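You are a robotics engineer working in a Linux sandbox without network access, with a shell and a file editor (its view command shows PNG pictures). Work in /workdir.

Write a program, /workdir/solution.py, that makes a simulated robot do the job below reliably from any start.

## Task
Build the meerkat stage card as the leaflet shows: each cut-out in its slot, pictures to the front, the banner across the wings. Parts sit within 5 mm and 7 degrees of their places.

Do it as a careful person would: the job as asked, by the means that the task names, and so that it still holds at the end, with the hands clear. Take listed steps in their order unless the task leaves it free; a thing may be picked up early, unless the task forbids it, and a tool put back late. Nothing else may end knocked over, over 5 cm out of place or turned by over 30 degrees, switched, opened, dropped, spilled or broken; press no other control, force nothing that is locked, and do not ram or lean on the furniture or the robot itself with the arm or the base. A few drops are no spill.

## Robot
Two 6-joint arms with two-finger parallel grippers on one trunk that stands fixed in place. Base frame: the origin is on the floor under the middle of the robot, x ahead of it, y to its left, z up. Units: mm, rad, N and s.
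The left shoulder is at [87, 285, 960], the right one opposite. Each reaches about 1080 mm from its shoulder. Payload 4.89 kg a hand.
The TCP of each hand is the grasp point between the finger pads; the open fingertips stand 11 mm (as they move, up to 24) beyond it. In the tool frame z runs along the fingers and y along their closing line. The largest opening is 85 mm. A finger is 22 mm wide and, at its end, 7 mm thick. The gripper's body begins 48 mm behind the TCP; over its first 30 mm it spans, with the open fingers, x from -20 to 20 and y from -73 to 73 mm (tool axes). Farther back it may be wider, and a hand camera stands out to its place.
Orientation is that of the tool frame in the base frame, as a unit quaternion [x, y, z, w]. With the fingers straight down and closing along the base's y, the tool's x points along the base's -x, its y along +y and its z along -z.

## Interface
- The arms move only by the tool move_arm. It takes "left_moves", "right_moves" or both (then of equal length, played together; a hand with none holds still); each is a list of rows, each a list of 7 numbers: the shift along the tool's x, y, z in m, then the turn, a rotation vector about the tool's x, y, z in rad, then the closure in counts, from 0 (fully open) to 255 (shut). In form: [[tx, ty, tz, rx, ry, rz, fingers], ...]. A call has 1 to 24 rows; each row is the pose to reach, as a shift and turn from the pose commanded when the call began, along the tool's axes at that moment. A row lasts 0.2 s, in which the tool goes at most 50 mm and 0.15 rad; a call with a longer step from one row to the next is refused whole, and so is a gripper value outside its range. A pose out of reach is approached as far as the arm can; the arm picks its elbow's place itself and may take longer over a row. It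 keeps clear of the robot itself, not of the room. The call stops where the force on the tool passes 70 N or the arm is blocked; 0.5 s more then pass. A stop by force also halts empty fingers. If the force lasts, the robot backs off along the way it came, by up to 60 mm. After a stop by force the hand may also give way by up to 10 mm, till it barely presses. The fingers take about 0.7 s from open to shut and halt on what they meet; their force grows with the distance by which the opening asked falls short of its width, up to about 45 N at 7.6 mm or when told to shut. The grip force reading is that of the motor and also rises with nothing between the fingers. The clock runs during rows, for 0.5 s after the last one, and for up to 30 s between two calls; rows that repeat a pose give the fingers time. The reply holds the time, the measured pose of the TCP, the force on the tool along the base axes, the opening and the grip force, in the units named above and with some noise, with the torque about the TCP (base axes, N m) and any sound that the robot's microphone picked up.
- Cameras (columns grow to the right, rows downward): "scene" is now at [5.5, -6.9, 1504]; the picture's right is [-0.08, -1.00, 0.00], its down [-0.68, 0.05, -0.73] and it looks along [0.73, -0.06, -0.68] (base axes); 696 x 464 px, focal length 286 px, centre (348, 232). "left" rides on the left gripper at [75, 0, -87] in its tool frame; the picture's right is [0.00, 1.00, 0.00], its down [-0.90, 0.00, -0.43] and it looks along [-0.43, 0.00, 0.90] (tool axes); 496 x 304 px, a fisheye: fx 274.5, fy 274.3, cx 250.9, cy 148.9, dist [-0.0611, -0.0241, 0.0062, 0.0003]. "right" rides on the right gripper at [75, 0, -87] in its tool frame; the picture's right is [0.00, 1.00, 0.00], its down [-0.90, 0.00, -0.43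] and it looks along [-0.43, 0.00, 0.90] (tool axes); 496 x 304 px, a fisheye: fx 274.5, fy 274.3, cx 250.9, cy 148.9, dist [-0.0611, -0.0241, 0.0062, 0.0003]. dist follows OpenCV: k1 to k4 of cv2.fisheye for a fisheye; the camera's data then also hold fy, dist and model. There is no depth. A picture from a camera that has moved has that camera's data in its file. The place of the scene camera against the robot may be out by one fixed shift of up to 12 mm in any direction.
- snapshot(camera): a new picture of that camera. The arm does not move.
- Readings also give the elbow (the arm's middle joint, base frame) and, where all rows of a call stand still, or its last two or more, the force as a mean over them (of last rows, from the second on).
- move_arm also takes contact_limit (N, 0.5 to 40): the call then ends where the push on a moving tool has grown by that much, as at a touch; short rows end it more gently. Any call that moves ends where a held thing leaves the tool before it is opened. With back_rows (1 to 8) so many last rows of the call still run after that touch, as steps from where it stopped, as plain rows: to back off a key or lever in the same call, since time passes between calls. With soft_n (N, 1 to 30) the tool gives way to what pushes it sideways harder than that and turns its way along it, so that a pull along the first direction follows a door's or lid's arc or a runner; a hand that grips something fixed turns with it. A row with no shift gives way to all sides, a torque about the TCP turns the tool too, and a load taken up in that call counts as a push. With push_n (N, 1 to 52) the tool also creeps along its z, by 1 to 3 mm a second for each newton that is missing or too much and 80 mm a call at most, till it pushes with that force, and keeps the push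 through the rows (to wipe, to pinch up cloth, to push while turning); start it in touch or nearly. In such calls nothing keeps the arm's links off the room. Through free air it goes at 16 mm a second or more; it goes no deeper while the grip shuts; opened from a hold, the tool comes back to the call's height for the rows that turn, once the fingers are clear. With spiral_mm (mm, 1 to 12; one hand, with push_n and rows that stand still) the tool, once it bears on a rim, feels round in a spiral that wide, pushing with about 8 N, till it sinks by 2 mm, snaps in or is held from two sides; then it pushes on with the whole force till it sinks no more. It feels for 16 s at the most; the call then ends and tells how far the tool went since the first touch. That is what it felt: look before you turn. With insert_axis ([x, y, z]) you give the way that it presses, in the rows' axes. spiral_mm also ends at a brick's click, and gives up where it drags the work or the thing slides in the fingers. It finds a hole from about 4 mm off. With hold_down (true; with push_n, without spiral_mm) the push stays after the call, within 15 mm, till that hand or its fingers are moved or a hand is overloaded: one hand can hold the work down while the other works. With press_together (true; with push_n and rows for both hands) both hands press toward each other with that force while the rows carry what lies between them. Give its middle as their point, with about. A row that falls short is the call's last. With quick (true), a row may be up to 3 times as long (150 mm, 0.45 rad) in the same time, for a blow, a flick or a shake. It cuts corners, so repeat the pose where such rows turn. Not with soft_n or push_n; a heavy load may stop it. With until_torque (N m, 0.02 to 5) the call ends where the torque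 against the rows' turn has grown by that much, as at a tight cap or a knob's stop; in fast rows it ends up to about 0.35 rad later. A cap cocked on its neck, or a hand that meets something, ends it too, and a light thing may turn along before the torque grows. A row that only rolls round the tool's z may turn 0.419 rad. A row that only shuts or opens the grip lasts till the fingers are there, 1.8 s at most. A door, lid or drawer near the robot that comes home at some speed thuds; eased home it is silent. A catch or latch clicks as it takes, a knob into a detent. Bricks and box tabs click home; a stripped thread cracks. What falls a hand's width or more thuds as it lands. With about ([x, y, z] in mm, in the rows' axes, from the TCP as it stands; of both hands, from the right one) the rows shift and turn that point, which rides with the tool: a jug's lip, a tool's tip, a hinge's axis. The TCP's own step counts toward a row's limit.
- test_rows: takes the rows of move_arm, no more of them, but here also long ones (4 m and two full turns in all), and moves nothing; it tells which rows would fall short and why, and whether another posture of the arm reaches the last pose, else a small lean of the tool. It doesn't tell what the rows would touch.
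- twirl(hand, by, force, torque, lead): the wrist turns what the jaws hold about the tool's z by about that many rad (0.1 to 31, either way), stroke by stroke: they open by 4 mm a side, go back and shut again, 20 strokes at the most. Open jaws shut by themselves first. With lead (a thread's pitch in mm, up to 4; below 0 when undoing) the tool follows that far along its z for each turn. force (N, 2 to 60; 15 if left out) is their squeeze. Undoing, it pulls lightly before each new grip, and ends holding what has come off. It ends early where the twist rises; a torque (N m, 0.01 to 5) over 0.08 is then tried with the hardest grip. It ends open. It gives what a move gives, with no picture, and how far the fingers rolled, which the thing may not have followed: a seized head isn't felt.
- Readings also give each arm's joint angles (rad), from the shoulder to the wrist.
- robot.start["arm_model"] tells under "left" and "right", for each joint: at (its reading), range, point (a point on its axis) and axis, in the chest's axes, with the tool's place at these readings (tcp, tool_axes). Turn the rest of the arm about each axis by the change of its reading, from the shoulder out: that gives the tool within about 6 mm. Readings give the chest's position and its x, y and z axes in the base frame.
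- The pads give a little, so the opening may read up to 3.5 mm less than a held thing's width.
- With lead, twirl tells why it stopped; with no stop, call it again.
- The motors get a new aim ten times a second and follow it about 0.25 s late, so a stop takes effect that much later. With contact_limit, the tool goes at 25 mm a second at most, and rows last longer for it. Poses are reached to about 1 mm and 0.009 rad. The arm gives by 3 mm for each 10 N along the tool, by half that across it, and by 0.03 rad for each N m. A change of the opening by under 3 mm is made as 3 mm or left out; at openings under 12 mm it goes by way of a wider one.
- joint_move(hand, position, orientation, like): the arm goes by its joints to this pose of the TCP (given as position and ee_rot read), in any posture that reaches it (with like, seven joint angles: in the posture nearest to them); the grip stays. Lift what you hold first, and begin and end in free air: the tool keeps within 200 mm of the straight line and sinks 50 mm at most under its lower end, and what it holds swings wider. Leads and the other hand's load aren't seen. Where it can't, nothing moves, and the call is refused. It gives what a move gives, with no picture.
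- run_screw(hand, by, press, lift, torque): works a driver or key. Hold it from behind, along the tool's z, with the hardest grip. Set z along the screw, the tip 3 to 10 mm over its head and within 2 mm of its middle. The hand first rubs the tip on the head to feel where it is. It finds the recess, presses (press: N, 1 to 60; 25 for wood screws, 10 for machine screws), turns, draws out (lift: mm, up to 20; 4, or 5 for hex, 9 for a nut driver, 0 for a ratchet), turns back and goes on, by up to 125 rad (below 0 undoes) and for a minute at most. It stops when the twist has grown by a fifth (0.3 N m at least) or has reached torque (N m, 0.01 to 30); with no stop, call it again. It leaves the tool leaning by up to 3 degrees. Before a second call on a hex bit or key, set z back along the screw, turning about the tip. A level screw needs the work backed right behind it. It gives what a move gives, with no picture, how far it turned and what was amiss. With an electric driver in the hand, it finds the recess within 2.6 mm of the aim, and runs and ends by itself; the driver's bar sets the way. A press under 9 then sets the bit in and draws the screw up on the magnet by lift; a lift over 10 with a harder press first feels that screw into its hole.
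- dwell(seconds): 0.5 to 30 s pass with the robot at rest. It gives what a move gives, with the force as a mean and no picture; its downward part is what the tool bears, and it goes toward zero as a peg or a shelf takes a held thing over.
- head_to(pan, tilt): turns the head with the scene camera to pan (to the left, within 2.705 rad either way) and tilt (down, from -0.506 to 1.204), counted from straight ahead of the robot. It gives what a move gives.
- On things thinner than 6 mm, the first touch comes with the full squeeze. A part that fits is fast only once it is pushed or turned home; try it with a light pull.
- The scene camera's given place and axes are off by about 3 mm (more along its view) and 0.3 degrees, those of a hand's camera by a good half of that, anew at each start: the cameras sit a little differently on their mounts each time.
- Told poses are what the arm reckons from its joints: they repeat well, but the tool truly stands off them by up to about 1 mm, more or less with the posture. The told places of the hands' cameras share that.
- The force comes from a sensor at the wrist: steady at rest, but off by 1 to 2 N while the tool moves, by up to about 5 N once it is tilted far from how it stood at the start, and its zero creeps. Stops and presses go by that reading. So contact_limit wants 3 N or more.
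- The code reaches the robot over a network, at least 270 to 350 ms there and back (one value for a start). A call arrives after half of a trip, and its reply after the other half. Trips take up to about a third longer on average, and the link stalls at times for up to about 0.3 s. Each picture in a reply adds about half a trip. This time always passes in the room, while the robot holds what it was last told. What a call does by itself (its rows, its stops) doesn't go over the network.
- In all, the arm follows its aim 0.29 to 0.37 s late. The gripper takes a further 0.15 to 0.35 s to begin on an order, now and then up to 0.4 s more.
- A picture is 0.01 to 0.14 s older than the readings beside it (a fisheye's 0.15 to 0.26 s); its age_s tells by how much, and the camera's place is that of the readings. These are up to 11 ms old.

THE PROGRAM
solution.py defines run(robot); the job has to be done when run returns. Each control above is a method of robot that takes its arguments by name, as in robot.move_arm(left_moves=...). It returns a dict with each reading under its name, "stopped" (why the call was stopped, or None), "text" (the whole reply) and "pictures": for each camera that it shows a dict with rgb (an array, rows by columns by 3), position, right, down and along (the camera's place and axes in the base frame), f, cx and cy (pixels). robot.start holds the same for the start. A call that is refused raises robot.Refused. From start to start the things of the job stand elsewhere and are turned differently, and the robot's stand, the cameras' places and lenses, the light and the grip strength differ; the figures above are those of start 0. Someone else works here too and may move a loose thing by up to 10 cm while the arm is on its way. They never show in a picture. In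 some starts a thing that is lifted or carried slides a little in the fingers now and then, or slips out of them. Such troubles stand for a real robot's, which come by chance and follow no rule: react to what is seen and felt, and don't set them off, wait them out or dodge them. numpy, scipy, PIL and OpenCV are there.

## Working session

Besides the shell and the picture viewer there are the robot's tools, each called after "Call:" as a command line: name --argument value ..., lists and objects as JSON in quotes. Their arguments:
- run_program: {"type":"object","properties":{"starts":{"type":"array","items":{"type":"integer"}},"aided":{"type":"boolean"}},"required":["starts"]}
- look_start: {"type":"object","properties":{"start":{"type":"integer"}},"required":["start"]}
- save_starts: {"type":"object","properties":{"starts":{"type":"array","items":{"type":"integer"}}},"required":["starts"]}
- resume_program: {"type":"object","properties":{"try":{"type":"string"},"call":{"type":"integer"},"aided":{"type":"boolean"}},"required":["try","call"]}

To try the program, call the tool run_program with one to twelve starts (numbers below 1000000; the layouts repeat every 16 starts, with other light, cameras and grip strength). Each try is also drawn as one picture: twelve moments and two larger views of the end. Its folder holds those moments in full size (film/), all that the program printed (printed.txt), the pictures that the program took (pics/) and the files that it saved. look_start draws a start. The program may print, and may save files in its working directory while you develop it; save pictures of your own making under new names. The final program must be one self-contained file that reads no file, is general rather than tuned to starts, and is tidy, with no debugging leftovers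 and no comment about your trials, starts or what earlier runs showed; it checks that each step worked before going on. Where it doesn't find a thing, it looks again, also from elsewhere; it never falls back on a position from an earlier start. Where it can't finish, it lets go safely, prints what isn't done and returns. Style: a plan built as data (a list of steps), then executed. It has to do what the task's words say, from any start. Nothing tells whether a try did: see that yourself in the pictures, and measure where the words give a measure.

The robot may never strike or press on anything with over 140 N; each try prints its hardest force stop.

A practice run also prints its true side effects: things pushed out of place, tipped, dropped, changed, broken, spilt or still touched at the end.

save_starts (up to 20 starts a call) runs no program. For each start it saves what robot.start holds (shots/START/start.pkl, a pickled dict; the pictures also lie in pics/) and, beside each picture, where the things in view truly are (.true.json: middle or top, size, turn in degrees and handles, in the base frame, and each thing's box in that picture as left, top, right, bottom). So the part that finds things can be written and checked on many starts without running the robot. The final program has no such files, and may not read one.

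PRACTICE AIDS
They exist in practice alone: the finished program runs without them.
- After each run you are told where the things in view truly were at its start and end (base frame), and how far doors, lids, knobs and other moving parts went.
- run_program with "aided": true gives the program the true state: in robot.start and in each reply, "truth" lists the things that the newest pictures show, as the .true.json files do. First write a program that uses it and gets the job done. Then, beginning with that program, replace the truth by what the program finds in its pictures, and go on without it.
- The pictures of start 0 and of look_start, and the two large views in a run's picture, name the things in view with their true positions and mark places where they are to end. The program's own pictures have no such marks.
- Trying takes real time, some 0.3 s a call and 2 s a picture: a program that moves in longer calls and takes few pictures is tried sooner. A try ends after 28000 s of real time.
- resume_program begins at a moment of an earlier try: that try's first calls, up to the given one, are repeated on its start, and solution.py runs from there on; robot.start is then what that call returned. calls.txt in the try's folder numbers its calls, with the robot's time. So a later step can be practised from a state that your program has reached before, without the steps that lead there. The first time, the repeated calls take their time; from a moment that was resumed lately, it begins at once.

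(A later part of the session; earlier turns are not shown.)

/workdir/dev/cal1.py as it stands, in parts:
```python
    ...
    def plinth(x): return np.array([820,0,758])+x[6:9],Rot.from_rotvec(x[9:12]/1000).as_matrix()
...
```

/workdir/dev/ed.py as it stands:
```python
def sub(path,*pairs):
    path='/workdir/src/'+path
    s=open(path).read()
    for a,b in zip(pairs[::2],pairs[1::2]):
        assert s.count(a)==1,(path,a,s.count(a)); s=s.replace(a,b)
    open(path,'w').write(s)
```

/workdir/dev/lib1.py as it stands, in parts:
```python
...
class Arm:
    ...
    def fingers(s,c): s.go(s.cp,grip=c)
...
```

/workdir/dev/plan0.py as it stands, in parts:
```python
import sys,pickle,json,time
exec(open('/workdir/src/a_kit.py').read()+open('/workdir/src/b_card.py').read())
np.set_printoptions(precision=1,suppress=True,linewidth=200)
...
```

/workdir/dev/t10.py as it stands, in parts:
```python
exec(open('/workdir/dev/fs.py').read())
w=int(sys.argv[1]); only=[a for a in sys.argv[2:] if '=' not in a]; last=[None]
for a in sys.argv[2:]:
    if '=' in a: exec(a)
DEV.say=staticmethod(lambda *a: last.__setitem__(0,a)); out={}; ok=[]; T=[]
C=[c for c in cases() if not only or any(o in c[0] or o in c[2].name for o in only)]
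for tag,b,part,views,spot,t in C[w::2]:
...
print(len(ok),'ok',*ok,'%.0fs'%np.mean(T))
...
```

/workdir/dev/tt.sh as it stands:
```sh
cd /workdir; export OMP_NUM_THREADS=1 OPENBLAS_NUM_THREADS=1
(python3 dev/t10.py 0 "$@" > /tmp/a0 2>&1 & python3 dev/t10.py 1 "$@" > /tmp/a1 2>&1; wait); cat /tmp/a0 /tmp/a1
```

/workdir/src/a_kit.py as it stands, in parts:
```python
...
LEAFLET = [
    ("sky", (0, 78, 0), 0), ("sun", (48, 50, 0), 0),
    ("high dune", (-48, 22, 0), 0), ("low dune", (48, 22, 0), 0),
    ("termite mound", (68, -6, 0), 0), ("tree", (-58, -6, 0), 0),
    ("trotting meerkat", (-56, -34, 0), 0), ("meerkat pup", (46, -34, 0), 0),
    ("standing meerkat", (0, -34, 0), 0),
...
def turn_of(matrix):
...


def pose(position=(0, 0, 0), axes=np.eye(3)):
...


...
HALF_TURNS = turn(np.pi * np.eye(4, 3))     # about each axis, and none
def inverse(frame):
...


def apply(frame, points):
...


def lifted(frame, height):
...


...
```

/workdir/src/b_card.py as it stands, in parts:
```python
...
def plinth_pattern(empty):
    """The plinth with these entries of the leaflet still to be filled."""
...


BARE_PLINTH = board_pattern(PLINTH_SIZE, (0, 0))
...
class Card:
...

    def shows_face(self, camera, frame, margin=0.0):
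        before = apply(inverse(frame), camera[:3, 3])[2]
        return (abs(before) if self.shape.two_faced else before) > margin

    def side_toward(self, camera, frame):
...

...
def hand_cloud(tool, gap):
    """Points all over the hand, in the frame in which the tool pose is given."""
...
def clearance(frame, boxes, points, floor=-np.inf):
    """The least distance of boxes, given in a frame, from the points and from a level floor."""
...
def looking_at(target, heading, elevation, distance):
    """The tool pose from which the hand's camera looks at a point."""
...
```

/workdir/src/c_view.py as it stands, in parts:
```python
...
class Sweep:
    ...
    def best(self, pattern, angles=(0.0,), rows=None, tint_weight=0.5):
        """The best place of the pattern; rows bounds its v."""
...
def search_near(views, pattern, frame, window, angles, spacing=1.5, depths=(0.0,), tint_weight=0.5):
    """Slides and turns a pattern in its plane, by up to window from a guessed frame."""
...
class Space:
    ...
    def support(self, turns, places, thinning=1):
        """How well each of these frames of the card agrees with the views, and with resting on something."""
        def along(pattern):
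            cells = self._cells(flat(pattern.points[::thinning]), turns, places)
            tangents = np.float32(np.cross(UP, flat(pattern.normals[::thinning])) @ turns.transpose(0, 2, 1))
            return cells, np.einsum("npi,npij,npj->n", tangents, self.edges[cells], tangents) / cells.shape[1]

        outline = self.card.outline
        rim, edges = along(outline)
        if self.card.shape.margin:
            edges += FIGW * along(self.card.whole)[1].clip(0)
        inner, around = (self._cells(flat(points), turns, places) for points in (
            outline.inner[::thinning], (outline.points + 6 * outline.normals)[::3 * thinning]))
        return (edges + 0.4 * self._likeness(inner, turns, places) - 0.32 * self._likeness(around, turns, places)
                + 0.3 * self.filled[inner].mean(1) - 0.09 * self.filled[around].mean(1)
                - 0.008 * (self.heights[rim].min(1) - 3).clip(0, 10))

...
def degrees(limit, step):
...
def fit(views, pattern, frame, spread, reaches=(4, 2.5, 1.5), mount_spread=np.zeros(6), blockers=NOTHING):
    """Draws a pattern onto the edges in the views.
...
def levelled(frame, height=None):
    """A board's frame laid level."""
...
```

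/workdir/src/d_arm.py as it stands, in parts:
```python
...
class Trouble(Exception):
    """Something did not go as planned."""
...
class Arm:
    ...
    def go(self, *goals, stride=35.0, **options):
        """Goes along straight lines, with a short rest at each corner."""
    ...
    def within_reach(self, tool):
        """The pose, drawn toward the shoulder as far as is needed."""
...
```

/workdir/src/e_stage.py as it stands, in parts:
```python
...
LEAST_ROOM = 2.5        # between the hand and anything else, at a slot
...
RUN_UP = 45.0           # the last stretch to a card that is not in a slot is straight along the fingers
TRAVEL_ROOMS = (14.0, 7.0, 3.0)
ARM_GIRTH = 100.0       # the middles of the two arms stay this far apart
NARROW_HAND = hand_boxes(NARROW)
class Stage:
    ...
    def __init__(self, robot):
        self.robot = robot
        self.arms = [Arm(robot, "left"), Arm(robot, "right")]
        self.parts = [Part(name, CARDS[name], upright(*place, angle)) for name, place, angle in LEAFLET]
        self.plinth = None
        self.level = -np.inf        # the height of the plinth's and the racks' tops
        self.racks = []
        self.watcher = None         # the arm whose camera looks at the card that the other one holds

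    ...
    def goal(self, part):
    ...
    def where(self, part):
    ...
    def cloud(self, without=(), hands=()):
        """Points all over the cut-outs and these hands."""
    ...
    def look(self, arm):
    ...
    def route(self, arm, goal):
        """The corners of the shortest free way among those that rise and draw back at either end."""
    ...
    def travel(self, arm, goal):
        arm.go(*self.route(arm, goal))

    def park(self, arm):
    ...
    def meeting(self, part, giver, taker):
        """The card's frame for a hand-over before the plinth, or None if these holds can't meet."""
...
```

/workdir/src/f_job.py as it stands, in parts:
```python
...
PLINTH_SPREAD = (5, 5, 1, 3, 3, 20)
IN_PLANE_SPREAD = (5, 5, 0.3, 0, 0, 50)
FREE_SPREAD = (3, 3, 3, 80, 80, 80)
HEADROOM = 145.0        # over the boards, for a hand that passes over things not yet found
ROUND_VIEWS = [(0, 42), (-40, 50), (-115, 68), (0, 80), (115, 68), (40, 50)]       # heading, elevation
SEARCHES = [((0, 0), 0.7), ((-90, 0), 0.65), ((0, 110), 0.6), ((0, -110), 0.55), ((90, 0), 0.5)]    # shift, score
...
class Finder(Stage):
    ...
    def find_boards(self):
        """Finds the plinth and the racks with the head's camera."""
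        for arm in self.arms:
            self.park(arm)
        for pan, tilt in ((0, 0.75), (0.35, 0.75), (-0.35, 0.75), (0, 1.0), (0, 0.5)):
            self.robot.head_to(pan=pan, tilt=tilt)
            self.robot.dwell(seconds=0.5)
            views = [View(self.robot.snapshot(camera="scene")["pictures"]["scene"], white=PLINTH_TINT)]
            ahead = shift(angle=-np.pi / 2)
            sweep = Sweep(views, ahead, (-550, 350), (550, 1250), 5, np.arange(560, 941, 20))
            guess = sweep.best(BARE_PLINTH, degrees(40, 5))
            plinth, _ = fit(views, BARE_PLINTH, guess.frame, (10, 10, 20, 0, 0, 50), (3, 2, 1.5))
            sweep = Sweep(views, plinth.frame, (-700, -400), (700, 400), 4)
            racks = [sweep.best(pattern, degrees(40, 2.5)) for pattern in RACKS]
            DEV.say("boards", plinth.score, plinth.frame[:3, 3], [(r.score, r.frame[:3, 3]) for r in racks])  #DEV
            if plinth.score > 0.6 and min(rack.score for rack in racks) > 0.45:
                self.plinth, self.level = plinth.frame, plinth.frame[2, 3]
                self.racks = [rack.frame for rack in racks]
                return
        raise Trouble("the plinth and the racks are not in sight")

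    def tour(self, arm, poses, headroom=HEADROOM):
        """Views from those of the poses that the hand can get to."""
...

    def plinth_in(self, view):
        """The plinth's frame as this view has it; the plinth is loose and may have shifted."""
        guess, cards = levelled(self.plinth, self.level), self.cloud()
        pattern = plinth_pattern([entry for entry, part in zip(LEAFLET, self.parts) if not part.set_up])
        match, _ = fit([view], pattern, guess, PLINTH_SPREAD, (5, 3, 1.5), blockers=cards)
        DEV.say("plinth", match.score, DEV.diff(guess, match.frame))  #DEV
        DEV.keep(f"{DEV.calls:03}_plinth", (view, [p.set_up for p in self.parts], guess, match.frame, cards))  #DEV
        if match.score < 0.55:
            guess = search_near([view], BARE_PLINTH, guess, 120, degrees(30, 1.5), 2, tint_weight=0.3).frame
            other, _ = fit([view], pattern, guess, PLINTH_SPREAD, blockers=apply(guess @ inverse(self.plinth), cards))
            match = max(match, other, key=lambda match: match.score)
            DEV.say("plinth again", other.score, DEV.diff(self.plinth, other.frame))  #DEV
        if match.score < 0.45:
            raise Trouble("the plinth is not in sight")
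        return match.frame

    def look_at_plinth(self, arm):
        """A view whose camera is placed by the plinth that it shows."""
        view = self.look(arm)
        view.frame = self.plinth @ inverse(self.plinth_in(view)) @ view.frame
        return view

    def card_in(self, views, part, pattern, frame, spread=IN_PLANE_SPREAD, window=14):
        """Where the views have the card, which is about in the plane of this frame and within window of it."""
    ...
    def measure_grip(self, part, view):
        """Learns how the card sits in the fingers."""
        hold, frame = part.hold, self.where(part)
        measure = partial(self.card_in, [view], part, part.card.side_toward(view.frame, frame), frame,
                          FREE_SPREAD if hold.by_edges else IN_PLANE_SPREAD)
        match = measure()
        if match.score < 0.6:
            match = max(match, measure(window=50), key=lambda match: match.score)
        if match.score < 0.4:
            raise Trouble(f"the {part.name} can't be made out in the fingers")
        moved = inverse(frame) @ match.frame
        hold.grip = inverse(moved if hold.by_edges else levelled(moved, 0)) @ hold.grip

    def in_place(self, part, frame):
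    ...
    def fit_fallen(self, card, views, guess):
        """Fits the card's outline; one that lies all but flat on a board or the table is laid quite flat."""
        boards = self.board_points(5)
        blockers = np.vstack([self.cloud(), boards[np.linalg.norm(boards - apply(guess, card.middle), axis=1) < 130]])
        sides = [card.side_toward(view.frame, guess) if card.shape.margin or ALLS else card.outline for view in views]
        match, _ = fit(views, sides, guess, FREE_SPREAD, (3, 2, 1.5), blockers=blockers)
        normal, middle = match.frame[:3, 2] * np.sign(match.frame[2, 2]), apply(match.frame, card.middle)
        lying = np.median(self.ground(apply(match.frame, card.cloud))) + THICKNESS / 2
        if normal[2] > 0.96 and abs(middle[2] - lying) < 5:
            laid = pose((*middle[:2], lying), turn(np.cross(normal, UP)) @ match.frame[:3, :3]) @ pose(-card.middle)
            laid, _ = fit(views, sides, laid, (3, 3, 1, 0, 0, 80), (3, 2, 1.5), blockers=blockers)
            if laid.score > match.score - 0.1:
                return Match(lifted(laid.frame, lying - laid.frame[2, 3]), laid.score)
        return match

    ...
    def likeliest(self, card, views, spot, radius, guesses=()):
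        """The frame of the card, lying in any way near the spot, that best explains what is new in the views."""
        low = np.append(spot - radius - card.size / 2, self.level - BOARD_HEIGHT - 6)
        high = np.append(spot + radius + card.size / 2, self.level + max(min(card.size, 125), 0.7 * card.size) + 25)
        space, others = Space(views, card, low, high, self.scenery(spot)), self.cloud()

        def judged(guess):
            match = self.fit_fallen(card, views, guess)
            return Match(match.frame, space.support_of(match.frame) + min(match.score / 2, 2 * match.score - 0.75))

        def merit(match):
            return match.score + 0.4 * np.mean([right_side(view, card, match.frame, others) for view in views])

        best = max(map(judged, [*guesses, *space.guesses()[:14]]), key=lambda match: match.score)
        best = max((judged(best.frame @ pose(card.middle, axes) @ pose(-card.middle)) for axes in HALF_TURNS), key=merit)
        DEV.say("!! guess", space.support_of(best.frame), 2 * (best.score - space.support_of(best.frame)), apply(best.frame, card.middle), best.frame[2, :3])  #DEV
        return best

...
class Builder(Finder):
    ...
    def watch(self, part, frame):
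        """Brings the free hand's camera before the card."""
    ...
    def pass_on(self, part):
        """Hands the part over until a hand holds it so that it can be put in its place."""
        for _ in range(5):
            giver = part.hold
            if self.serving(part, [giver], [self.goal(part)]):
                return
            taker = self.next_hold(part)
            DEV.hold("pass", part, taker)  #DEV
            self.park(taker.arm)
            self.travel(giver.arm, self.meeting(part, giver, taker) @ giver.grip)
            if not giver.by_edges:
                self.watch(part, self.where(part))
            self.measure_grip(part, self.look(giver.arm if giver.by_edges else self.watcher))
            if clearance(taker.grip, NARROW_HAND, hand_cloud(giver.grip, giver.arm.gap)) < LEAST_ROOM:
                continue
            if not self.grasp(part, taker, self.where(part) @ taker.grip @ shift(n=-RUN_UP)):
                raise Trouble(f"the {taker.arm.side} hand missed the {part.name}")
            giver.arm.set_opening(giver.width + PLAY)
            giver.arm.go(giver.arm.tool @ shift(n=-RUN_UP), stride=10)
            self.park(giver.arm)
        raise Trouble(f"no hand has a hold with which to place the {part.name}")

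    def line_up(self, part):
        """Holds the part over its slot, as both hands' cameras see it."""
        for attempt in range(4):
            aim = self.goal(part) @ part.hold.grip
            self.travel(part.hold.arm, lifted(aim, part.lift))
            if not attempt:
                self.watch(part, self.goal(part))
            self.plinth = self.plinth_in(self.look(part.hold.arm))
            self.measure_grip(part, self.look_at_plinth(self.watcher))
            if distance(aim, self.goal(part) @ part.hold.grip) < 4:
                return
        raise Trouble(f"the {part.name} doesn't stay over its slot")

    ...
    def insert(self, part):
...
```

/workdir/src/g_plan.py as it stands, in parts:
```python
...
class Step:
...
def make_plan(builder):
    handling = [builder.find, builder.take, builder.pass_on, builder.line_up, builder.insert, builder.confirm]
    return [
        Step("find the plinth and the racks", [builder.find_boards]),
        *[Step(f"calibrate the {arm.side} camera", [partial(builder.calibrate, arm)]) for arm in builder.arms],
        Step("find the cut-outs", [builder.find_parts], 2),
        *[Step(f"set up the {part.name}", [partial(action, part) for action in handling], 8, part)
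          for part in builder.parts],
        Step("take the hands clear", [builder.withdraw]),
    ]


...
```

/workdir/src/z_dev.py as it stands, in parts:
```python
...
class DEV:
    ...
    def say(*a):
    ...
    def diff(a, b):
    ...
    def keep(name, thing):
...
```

```bash
cd /workdir && sed -i '/^FIGW = 0.6  #DEV/d; s/FIGW \* along/0.7 * along/' src/c_view.py && time bash dev/tt.sh ALLS=1
```

```text
36 ok 41/52 36/67 78/93 71/86f 53/87 72/89f 73/88f 54/76 106/81f 58/91 66/88 65/86f 66/88 61/86 49/77 44/79f 71/90 69/94 70/85 47/85f 59/96f 51/79 88/87f 54/84f 44/64 44/89f 37/73 78/97f 32/62 76/97f 64/92f 47/90 52/73 48/81 54/81f 50/72 9s
36 ok 52/82f 66/86f 33/80 25/80 34/66 98/81f 36/87f 44/82f 50/79 57/88 64/90f 63/88f 23/81 65/91F 55/82 40/79f 68/92 67/91 73/97f 38/75 63/80f 62/88f 49/89f 58/84f 36/77 57/94f 47/92 34/78 35/77 33/73 36/79 67/75 62/90f 71/90f 57/94F 51/78 9s
real	5m38.186s
user	10m29.200s
sys	0m30.210s
```

```bash
cd /workdir && sed -i '/^ALLS = 0  #DEV/d; s/ if card.shape.margin or ALLS else card.outline for view/ for view/' src/f_job.py && python3 - <<'E'
import glob,re,numpy as np
from collections import defaultdict
A=defaultdict(list);B=defaultdict(list)
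for f in glob.glob('/workdir/runs/01[5-9]*/dev.txt')+glob.glob('/workdir/runs/02[01]*/dev.txt')+glob.glob('/workdir/runs/022*[69]/dev.txt'):
    L=[l for l in open(f) if not l.startswith('      mv') and 'plinth' not in l]
    for k,l in enumerate(L[:-1]):
        m=re.search(r'\] card (.*) (\S+) (\S+) \[',l)
        if not m: continue
        if 'lowered' in L[k+1]: A[m[1]].append(float(m[3]))
        elif 'lowered' in L[k-1] and 'TROUBLE' not in L[k+1]: B[m[1]].append(float(m[3]))
for n in A: print(n[:8],len(A[n]),sorted(A[n])[:3],'confirm',sorted(B[n])[:3])
E
```

```text
sky 26 [0.72, 0.74, 0.8] confirm [0.63, 0.78, 0.78]
sun 23 [0.75, 0.8, 0.83] confirm [0.79, 0.86, 0.92]
high dun 25 [0.84, 0.86, 0.94] confirm [0.7, 0.71, 0.71]
low dune 19 [0.9, 0.9, 0.91] confirm [0.61, 0.65, 0.71]
termite  21 [0.71, 0.81, 0.82] confirm [0.45, 0.46, 0.66]
tree 22 [0.66, 0.73, 0.76] confirm [0.73, 0.76, 0.77]
trotting 21 [0.77, 0.79, 0.8] confirm [0.81, 0.82, 0.84]
meerkat  18 [0.86, 0.87, 0.92] confirm [0.81, 0.84, 0.84]
standing 19 [0.8, 0.85, 0.85] confirm [0.95, 0.95, 0.96]
boulder 20 [0.79, 0.79, 0.79] confirm [0.71, 0.79, 0.82]
aloe 15 [0.75, 0.76, 0.79] confirm [0.66, 0.7, 0.79]
grass 33 [0.62, 0.75, 0.8] confirm [0.57, 0.66, 0.67]
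wing 32 [0.82, 0.88, 0.89] confirm [0.45, 0.47, 0.53]
banner 18 [0.52, 0.64, 0.65] confirm []
```

```bash
cd /workdir && python3 - <<'E'
import sys; sys.path.insert(0,'dev')
from ed import sub
sub('b_card.py','''    def shows_face(self''','''    def half_turns(self, frame):
        return [frame @ pose(self.middle, axes) @ pose(-self.middle) for axes in HALF_TURNS]

    def shows_face(self''')
sub('e_stage.py','''        self.plinth = None
''','''        self.plinth = None
        self.plinth_lost = False
''','''        arm.go(*self.route(arm, goal))
''','''        low = min(arm.tool[2, 3], goal[2, 3]) < self.level + HEADROOM
        arm.go(*self.route(arm, goal), stride=22 if low else 35)
''','''TRAVEL_ROOMS =''','''HEADROOM = 145.0        # over the boards, for a hand that passes over things not yet found
TRAVEL_ROOMS =''')
sub('f_job.py','''HEADROOM = 145.0        # over the boards, for a hand that passes over things not yet found
''','',
'''        best = max((judged(best.frame @ pose(card.middle, axes) @ pose(-card.middle)) for axes in HALF_TURNS), key=merit)
''','''        best = max(map(judged, card.half_turns(best.frame)), key=merit)
''',
'''    def plinth_in(self, view):
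        """The plinth's frame as this view has it; the plinth is loose and may have shifted."""
        guess, cards = levelled(self.plinth, self.level), self.cloud()
        pattern = plinth_pattern([entry for entry, part in zip(LEAFLET, self.parts) if not part.set_up])
        match, _ = fit([view], pattern, guess, PLINTH_SPREAD, (5, 3, 1.5), blockers=cards)
        DEV.say("plinth", match.score, DEV.diff(guess, match.frame))  #DEV
        DEV.keep(f"{DEV.calls:03}_plinth", (view, [p.set_up for p in self.parts], guess, match.frame, cards))  #DEV
        if match.score < 0.55:
            guess = search_near([view], BARE_PLINTH, guess, 120, degrees(30, 1.5), 2, tint_weight=0.3).frame
            other, _ = fit([view], pattern, guess, PLINTH_SPREAD, blockers=apply(guess @ inverse(self.plinth), cards))
            match = max(match, other, key=lambda match: match.score)
            DEV.say("plinth again", other.score, DEV.diff(self.plinth, other.frame))  #DEV
        if match.score < 0.45:
            raise Trouble("the plinth is not in sight")
        return match.frame
''','''    def plinth_in(self, views, window=25):
        """The plinth's frame as the views have it; the plinth is loose and may have shifted."""
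        guess, cards = levelled(self.plinth, self.level), self.cloud()
        pattern = plinth_pattern([entry for entry, part in zip(LEAFLET, self.parts) if not part.set_up])
        match, _ = fit(views, pattern, guess, PLINTH_SPREAD, (5, 3, 1.5), blockers=cards)
        DEV.say("plinth", match.score, DEV.diff(guess, match.frame))  #DEV
        DEV.keep(f"{DEV.calls:03}_plinth", (views, [p.set_up for p in self.parts], guess, match.frame, cards))  #DEV
        if match.score < 0.55:
            guess = search_near(views, BARE_PLINTH, guess, window, degrees(window / 4, 1.25), 2, tint_weight=0.3).frame
            other, _ = fit(views, pattern, guess, PLINTH_SPREAD, blockers=apply(guess @ inverse(self.plinth), cards))
            match = max(match, other, key=lambda match: match.score)
            DEV.say("plinth again", other.score, DEV.diff(self.plinth, other.frame))  #DEV
        self.plinth_lost = match.score < 0.45
        if self.plinth_lost:
            raise Trouble("the plinth is not where it was")
        return match.frame

    def rise_from(self, point, height):
        for arm in self.arms:
            if np.linalg.norm(arm.tool[:3, 3] - point) < 250:
                with suppress(NoWay):
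                    self.travel(arm, arm.within_reach(lifted(arm.tool, height)))

    def find_plinth_again(self):
        if self.plinth_lost:
            self.rise_from(self.plinth[:3, 3], 100)
            arm = next(arm for arm in self.arms if not arm.part)
            views = self.tour(arm, [looking_at(self.plinth[:3, 3], *angles, 380) for angles in ROUND_VIEWS])
            self.plinth = self.plinth_in(views, 140)
''',
'''self.plinth_in(view))''','''self.plinth_in([view]))''',
'''self.plinth_in(self.look(part.hold.arm))''','''self.plinth_in([self.look(part.hold.arm)])''',
'''        for arm in self.arms:
            if np.linalg.norm(arm.tool[:3, 3] - part.lost_at) < 250:
                with suppress(NoWay):
                    self.travel(arm, lifted(arm.tool, 50))
        matches = []
''','''        self.rise_from(part.lost_at, 50)
        matches = []
''',
'''        """Learns how the card sits in the fingers."""
        hold, frame = part.hold, self.where(part)
        measure = partial(self.card_in, [view], part, part.card.side_toward(view.frame, frame), frame,
                          FREE_SPREAD if hold.by_edges else IN_PLANE_SPREAD)
        match = measure()
        if match.score < 0.6:
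            match = max(match, measure(window=50), key=lambda match: match.score)
        if match.score < 0.4:
            raise Trouble(f"the {part.name} can't be made out in the fingers")
        moved = inverse(frame) @ match.frame
        hold.grip = inverse(moved if hold.by_edges else levelled(moved, 0)) @ hold.grip
''','''        """Learns how the card sits in the fingers, and tells whether that is about as it was thought."""
        card, hold, frame = part.card, part.hold, self.where(part)

        def measure(guess, window):
            spread = FREE_SPREAD if hold.by_edges else IN_PLANE_SPREAD
            return self.card_in([view], part, card.side_toward(view.frame, guess), guess, spread, window)

        match = measure(frame, 14)
        if match.score < 0.6:
            guesses = card.half_turns(frame) if part.fallen else [frame]
            match = max([match] + [measure(guess, 50) for guess in guesses], key=lambda match: match.score)
        moved = inverse(frame) @ match.frame
        if not hold.by_edges:
            moved[2, 3] = 0
        grip = inverse(moved) @ hold.grip
        if match.score < 0.55 or np.linalg.norm(card.cells - apply(grip, (0, 0, 14))[:2], axis=1).min() > 15:
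            raise Trouble(f"the {part.name} can't be made out in the fingers")
        hold.grip = grip
        return np.linalg.norm(moved[:3, 3]) < 8 and np.linalg.norm(turn_of(moved)) < 0.15
''',
'''            self.travel(giver.arm, self.meeting(part, giver, taker) @ giver.grip)
            if not giver.by_edges:
                self.watch(part, self.where(part))
            self.measure_grip(part, self.look(giver.arm if giver.by_edges else self.watcher))
            if clearance(taker.grip, NARROW_HAND, hand_cloud(giver.grip, giver.arm.gap)) < LEAST_ROOM:
                continue
''','''            frame, others = self.meeting(part, giver, taker), self.cloud([part])
            while clearance(frame, part.card.box, others, self.level) < 25:
                frame = lifted(frame, 15)
            self.travel(giver.arm, frame @ giver.grip)
            if not giver.by_edges:
                self.watch(part, self.where(part))
            if (not self.measure_grip(part, self.look(giver.arm if giver.by_edges else self.watcher))
                    or clearance(taker.grip, NARROW_HAND, hand_cloud(giver.grip, giver.arm.gap)) < LEAST_ROOM):
                continue
''','''        for _ in range(5):
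            giver = part.hold''','''        for _ in range(7):
            giver = part.hold''',
'''            self.measure_grip(part, self.look_at_plinth(self.watcher))
            if distance''','''            if not self.measure_grip(part, self.look_at_plinth(self.watcher)):
                raise Trouble(f"the {part.name} has shifted in the fingers")
            if distance''')
sub('g_plan.py','''        *[Step(f"set up the {part.name}", [partial(action, part) for action in handling], 8, part)
          for part in builder.parts],
''','''        *[Step(f"set up the {part.name}",
               [builder.find_plinth_again, *[partial(action, part) for action in handling]], 10, part)
          for part in builder.parts],
''')
E
cat dev/dry.py | head -60
```

```text
# planner dry run without perception
exec(open('/workdir/dev/ld.py').read())
NOM={'sky':[(915,275)],'sun':[(860,235)],'high dune':[(805,-335)],'low dune':[(750,230)],'tree':[(860,-240)],'termite mound':[(805,275)],'trotting meerkat':[(750,330)],'standing meerkat':[(805,337)],'meerkat pup':[(695,213)],'grass':[(695,335),(805,-225)],'boulder':[(695,275)],'aloe':[(805,213)],'wing':[(860,335),(860,-350)],'banner':[(750,-295)]}
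class R:
    start=pickle.load(open('/workdir/shots/0/start.pkl','rb'))
def play(self,poses,**o):
    self.tool=poses[-1]; self.gap=self.opening or 3.0; DEV.rows+=len(poses)
    r=min(self.reach(p) for p in poses)
    if r<0: print('   OUT OF REACH',r)
    return False
DEV.rows=0
Arm.play=play; DEV.write=staticmethod(lambda *a: None)
def hold(what,part,hold):
    g=hold.grip; print(what,part.name[:9],hold.arm.side[0],round(np.degrees(np.arctan2(g[0,2],-g[1,2]))),apply(g,(0,0,24))[:2].round().astype(int),round(hold.merit,1),end=' | ')
DEV.hold=hold
Builder.look=lambda s,a:type('V',(),{'frame':np.eye(4)})(); Builder.plinth_in=lambda s,v:s.plinth; Builder.measure_grip=lambda s,p,v:None
def make(dx,dy):
    b=Builder(R); b.plinth=shift(820+dx,dy,758,-np.pi/2); b.level=758; used={}
    b.racks=[shift(804+dx,276+dy,758,-np.pi/2),shift(805+dx,-295+dy,758,-np.pi/2)]
    for p in b.parts:
        k=used[p.name]=used.get(p.name,-1)+1; x,y=NOM[p.name][k]; p.frame=p.home=shift(x+dx,y+dy,758,-np.pi/2)@upright(0,0)
    for a in b.arms: a.tool=a.rest
    return b
if __name__=='__main__':
  for dx,dy in eval(sys.argv[1]):
    b=make(dx,dy); t0=time.time(); print('\n#',dx,dy)
    for p in b.parts:
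        t=time.time()
        try:
            for a in (b.take,b.pass_on,b.line_up,b.insert): a(p)
            p.set_up=True
        except Trouble as e:
            print('TROUBLE',e,end=' | ')
            if p.hold: p.leave(None)
            p.set_up=True
            for a in b.arms: a.tool=a.rest
        if time.time()-t>3: print('(%.0fs)'%(time.time()-t),end=' ')
    b.withdraw(); print('\ntime',time.time()-t0,DEV.rows)
```

```bash
cd /workdir && ls && wc -l src/*.py && cat dev/build.py && cat dev/dry.py
```

```text
dev
pics
runs
shots
solution.py
src
start0
  188 src/a_kit.py
  296 src/b_card.py
  379 src/c_view.py
  134 src/d_arm.py
  267 src/e_stage.py
  456 src/f_job.py
   54 src/g_plan.py
   59 src/z_dev.py
 1833 total
import glob,sys
final='--final' in sys.argv
t=''.join(open(f).read() for f in sorted(glob.glob('/workdir/src/*.py')) if not(final and 'z_dev' in f))
if final: t=''.join(l for l in t.splitlines(True) if not l.rstrip().endswith('#DEV'))
for a in sys.argv[1:]:
    if '=' in a and not final: t+='DEV.'+a+'\n'
open('/workdir/solution.py','w').write(t); compile(t,'solution.py','exec'); print(len(t.splitlines()),'lines')
# planner dry run without perception
exec(open('/workdir/dev/ld.py').read())
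NOM={'sky':[(915,275)],'sun':[(860,235)],'high dune':[(805,-335)],'low dune':[(750,230)],'tree':[(860,-240)],'termite mound':[(805,275)],'trotting meerkat':[(750,330)],'standing meerkat':[(805,337)],'meerkat pup':[(695,213)],'grass':[(695,335),(805,-225)],'boulder':[(695,275)],'aloe':[(805,213)],'wing':[(860,335),(860,-350)],'banner':[(750,-295)]}
class R:
    start=pickle.load(open('/workdir/shots/0/start.pkl','rb'))
def play(self,poses,**o):
    self.tool=poses[-1]; self.gap=self.opening or 3.0; DEV.rows+=len(poses)
    r=min(self.reach(p) for p in poses)
    if r<0: print('   OUT OF REACH',r)
    return False
DEV.rows=0
Arm.play=play; DEV.write=staticmethod(lambda *a: None)
def hold(what,part,hold):
    g=hold.grip; print(what,part.name[:9],hold.arm.side[0],round(np.degrees(np.arctan2(g[0,2],-g[1,2]))),apply(g,(0,0,24))[:2].round().astype(int),round(hold.merit,1),end=' | ')
DEV.hold=hold
Builder.look=lambda s,a:type('V',(),{'frame':np.eye(4)})(); Builder.plinth_in=lambda s,v:s.plinth; Builder.measure_grip=lambda s,p,v:None
def make(dx,dy):
    b=Builder(R); b.plinth=shift(820+dx,dy,758,-np.pi/2); b.level=758; used={}
    b.racks=[shift(804+dx,276+dy,758,-np.pi/2),shift(805+dx,-295+dy,758,-np.pi/2)]
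    for p in b.parts:
        k=used[p.name]=used.get(p.name,-1)+1; x,y=NOM[p.name][k]; p.frame=p.home=shift(x+dx,y+dy,758,-np.pi/2)@upright(0,0)
    for a in b.arms: a.tool=a.rest
    return b
if __name__=='__main__':
  for dx,dy in eval(sys.argv[1]):
    b=make(dx,dy); t0=time.time(); print('\n#',dx,dy)
    for p in b.parts:
        t=time.time()
        try:
            for a in (b.take,b.pass_on,b.line_up,b.insert): a(p)
            p.set_up=True
        except Trouble as e:
            print('TROUBLE',e,end=' | ')
            if p.hold: p.leave(None)
            p.set_up=True
            for a in b.arms: a.tool=a.rest
        if time.time()-t>3: print('(%.0fs)'%(time.time()-t),end=' ')
    b.withdraw(); print('\ntime',time.time()-t0,DEV.rows)
```

```bash
cd /workdir && cat src/g_plan.py src/z_dev.py
```

```text
# ----------------------------------------------------------------- the plan

@dataclass
class Step:
    aim: str
    actions: list       # each checks its own result and raises Trouble; all can be begun again
    tries: int = 3
    part: Part = None   # the step is over as soon as this part is set up


def make_plan(builder):
    handling = [builder.find, builder.take, builder.pass_on, builder.line_up, builder.insert, builder.confirm]
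    return [
        Step("find the plinth and the racks", [builder.find_boards]),
        *[Step(f"calibrate the {arm.side} camera", [partial(builder.calibrate, arm)]) for arm in builder.arms],
        Step("find the cut-outs", [builder.find_parts], 2),
        *[Step(f"set up the {part.name}",
               [builder.find_plinth_again, *[partial(action, part) for action in handling]], 10, part)
          for part in builder.parts],
        Step("take the hands clear", [builder.withdraw]),
    ]


def carry_out(step, builder):
    """Tells whether the step got done within its tries."""
    troubles = []
    while len(troubles) < step.tries:
        try:
            for action in step.actions:
                if not (step.part and step.part.set_up):
                    action()
            return True
        except Trouble as trouble:
            print(f"{step.aim}: {trouble}")
            DEV.say("TROUBLE", trouble)  #DEV
            troubles.append(str(trouble))
            builder.recover(let_go=troubles.count(troubles[-1]) % 3 == 0 or len(troubles) == step.tries)
    return False


def run(robot):
    robot = DEV.wrap(robot)  #DEV
    builder = Builder(robot)
    DEV.builder = builder  #DEV
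    plan = make_plan(builder)
    for number, step in enumerate(plan):
        if not carry_out(step, builder):
            with suppress(Trouble):
                builder.withdraw()
            print("Not done:", "; ".join(step.aim for step in plan[number:]))
            return
    print("The stage card is built.")


import pickle, time
np.set_printoptions(precision=2, suppress=True, linewidth=220)
class DEV:
    log = []; t = 0; calls = 0; truth = None; pics = 0
    @staticmethod
    def say(*a):
        DEV.write('[%d %ds]' % (DEV.calls, DEV.t), *[round(float(x), 2) if isinstance(x, (float, np.floating)) else x for x in a])
    @staticmethod
    def write(*a):
        with open('dev.txt', 'a') as f: print(*a, file=f)
    @staticmethod
    def diff(a, b):
        d = inverse(a) @ b; return np.r_[d[:3, 3], turn_of(d) * 1000]
    @staticmethod
    def moved(arm, batch, options, reply):
        DEV.calls += 1; DEV.t = reply['t']
        e = np.r_[arm.tool[:3, 3] - batch[-1][:3, 3], turn_of(arm.tool @ inverse(batch[-1])) * 1000]
        DEV.write('      mv', arm.side[0], len(batch), arm.tool[:3, 3].round(1), 'err', e.round(1), 'f', arm.force, 'gap', arm.gap, options or '', (reply['stopped'] or '')[:90],
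                  *[l for l in reply['text'].split('\n') if 'sound' in l or 'short' in l])
    @staticmethod
    def looked(stage, arm, picture):
        DEV.calls += 1
    SPARE = (); SABOTAGE = 0.0; KEEP = ('search', 'second')
    @staticmethod
    def true(name):
        return [[x['centre'], x['yaw'], x['tilt']] for x in (DEV.truth or []) if {'meerkat pup': 'pup', 'low dune': 'low d'}.get(name, name.split()[0]) in x['name']]
    @staticmethod
    def wrap(robot):
        rng = np.random.default_rng(int(np.asarray(robot.start['pictures']['scene']['rgb']).sum()))
        done = {}
        class W:
            def __getattr__(s, n): return getattr(robot, n)
            def snapshot(s, **k):
                r = robot.snapshot(**k); DEV.truth = r.get('truth'); return r
            def move_arm(s, **k):
                key = [n for n in k if n.endswith('_moves')][0]; rows = k[key]
                arm = DEV.builder.arms[key[0] == 'r']
                if arm.part and len(k) == 1 and len(rows) > 6 and np.linalg.norm(rows[-1][:3]) > 0.07 and arm.part.name not in DEV.SPARE and not done.get(arm.part) and DEV.builder.other(arm).opening > 0 and rng.random() < DEV.SABOTAGE:
                    done[arm.part] = 1; n = min(rng.integers(3, len(rows), 2)); rows = [list(r) for r in rows[:n]]
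                    for r in rows[-2:]: r[6] = max(0, 255 * (1 - (arm.gap + 14) / 85))
                    rows += rows[-1:]
                    robot.move_arm(**{key: rows}); DEV.say('!! sabotage', arm.part.name); DEV.calls += 1
                    return robot.move_arm(**{key: [[0, 0, 0, 0, 0, 0, 255]]})
                return robot.move_arm(**k)
        return W()
    @staticmethod
    def keep(name, thing):
        def plain(x):
            if isinstance(x, View): d = dict(vars(x)); d['image'] = np.uint8(d['image']); d['blockers'] = np.float32(d['blockers']); return ('view', d)
            if isinstance(x, (list, tuple)): return [plain(y) for y in x]
            return x
        if not DEV.KEEP or name.split('_')[-1] in DEV.KEEP: pickle.dump(plain(thing), open('k_%s.pkl' % name.replace(' ', '_'), 'wb'))
    @staticmethod
    def hold(what, part, hold):
        g = hold.grip
        if part.fallen and what == 'take': DEV.say('!! rescue width', hold.width, 'fingers', (part.frame @ g)[:3, 2], 'tips', apply(g, (0, 0, 24)))
        DEV.say('==', what, part.name, hold.arm.side, 'lean', round(np.degrees(np.arctan2(g[0, 2], -g[1, 2]))), 'tips', apply(g, (0, 0, 24))[:2].round(1), 'cam', np.sign(g[0, 0]), 'merit', hold.merit)
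```

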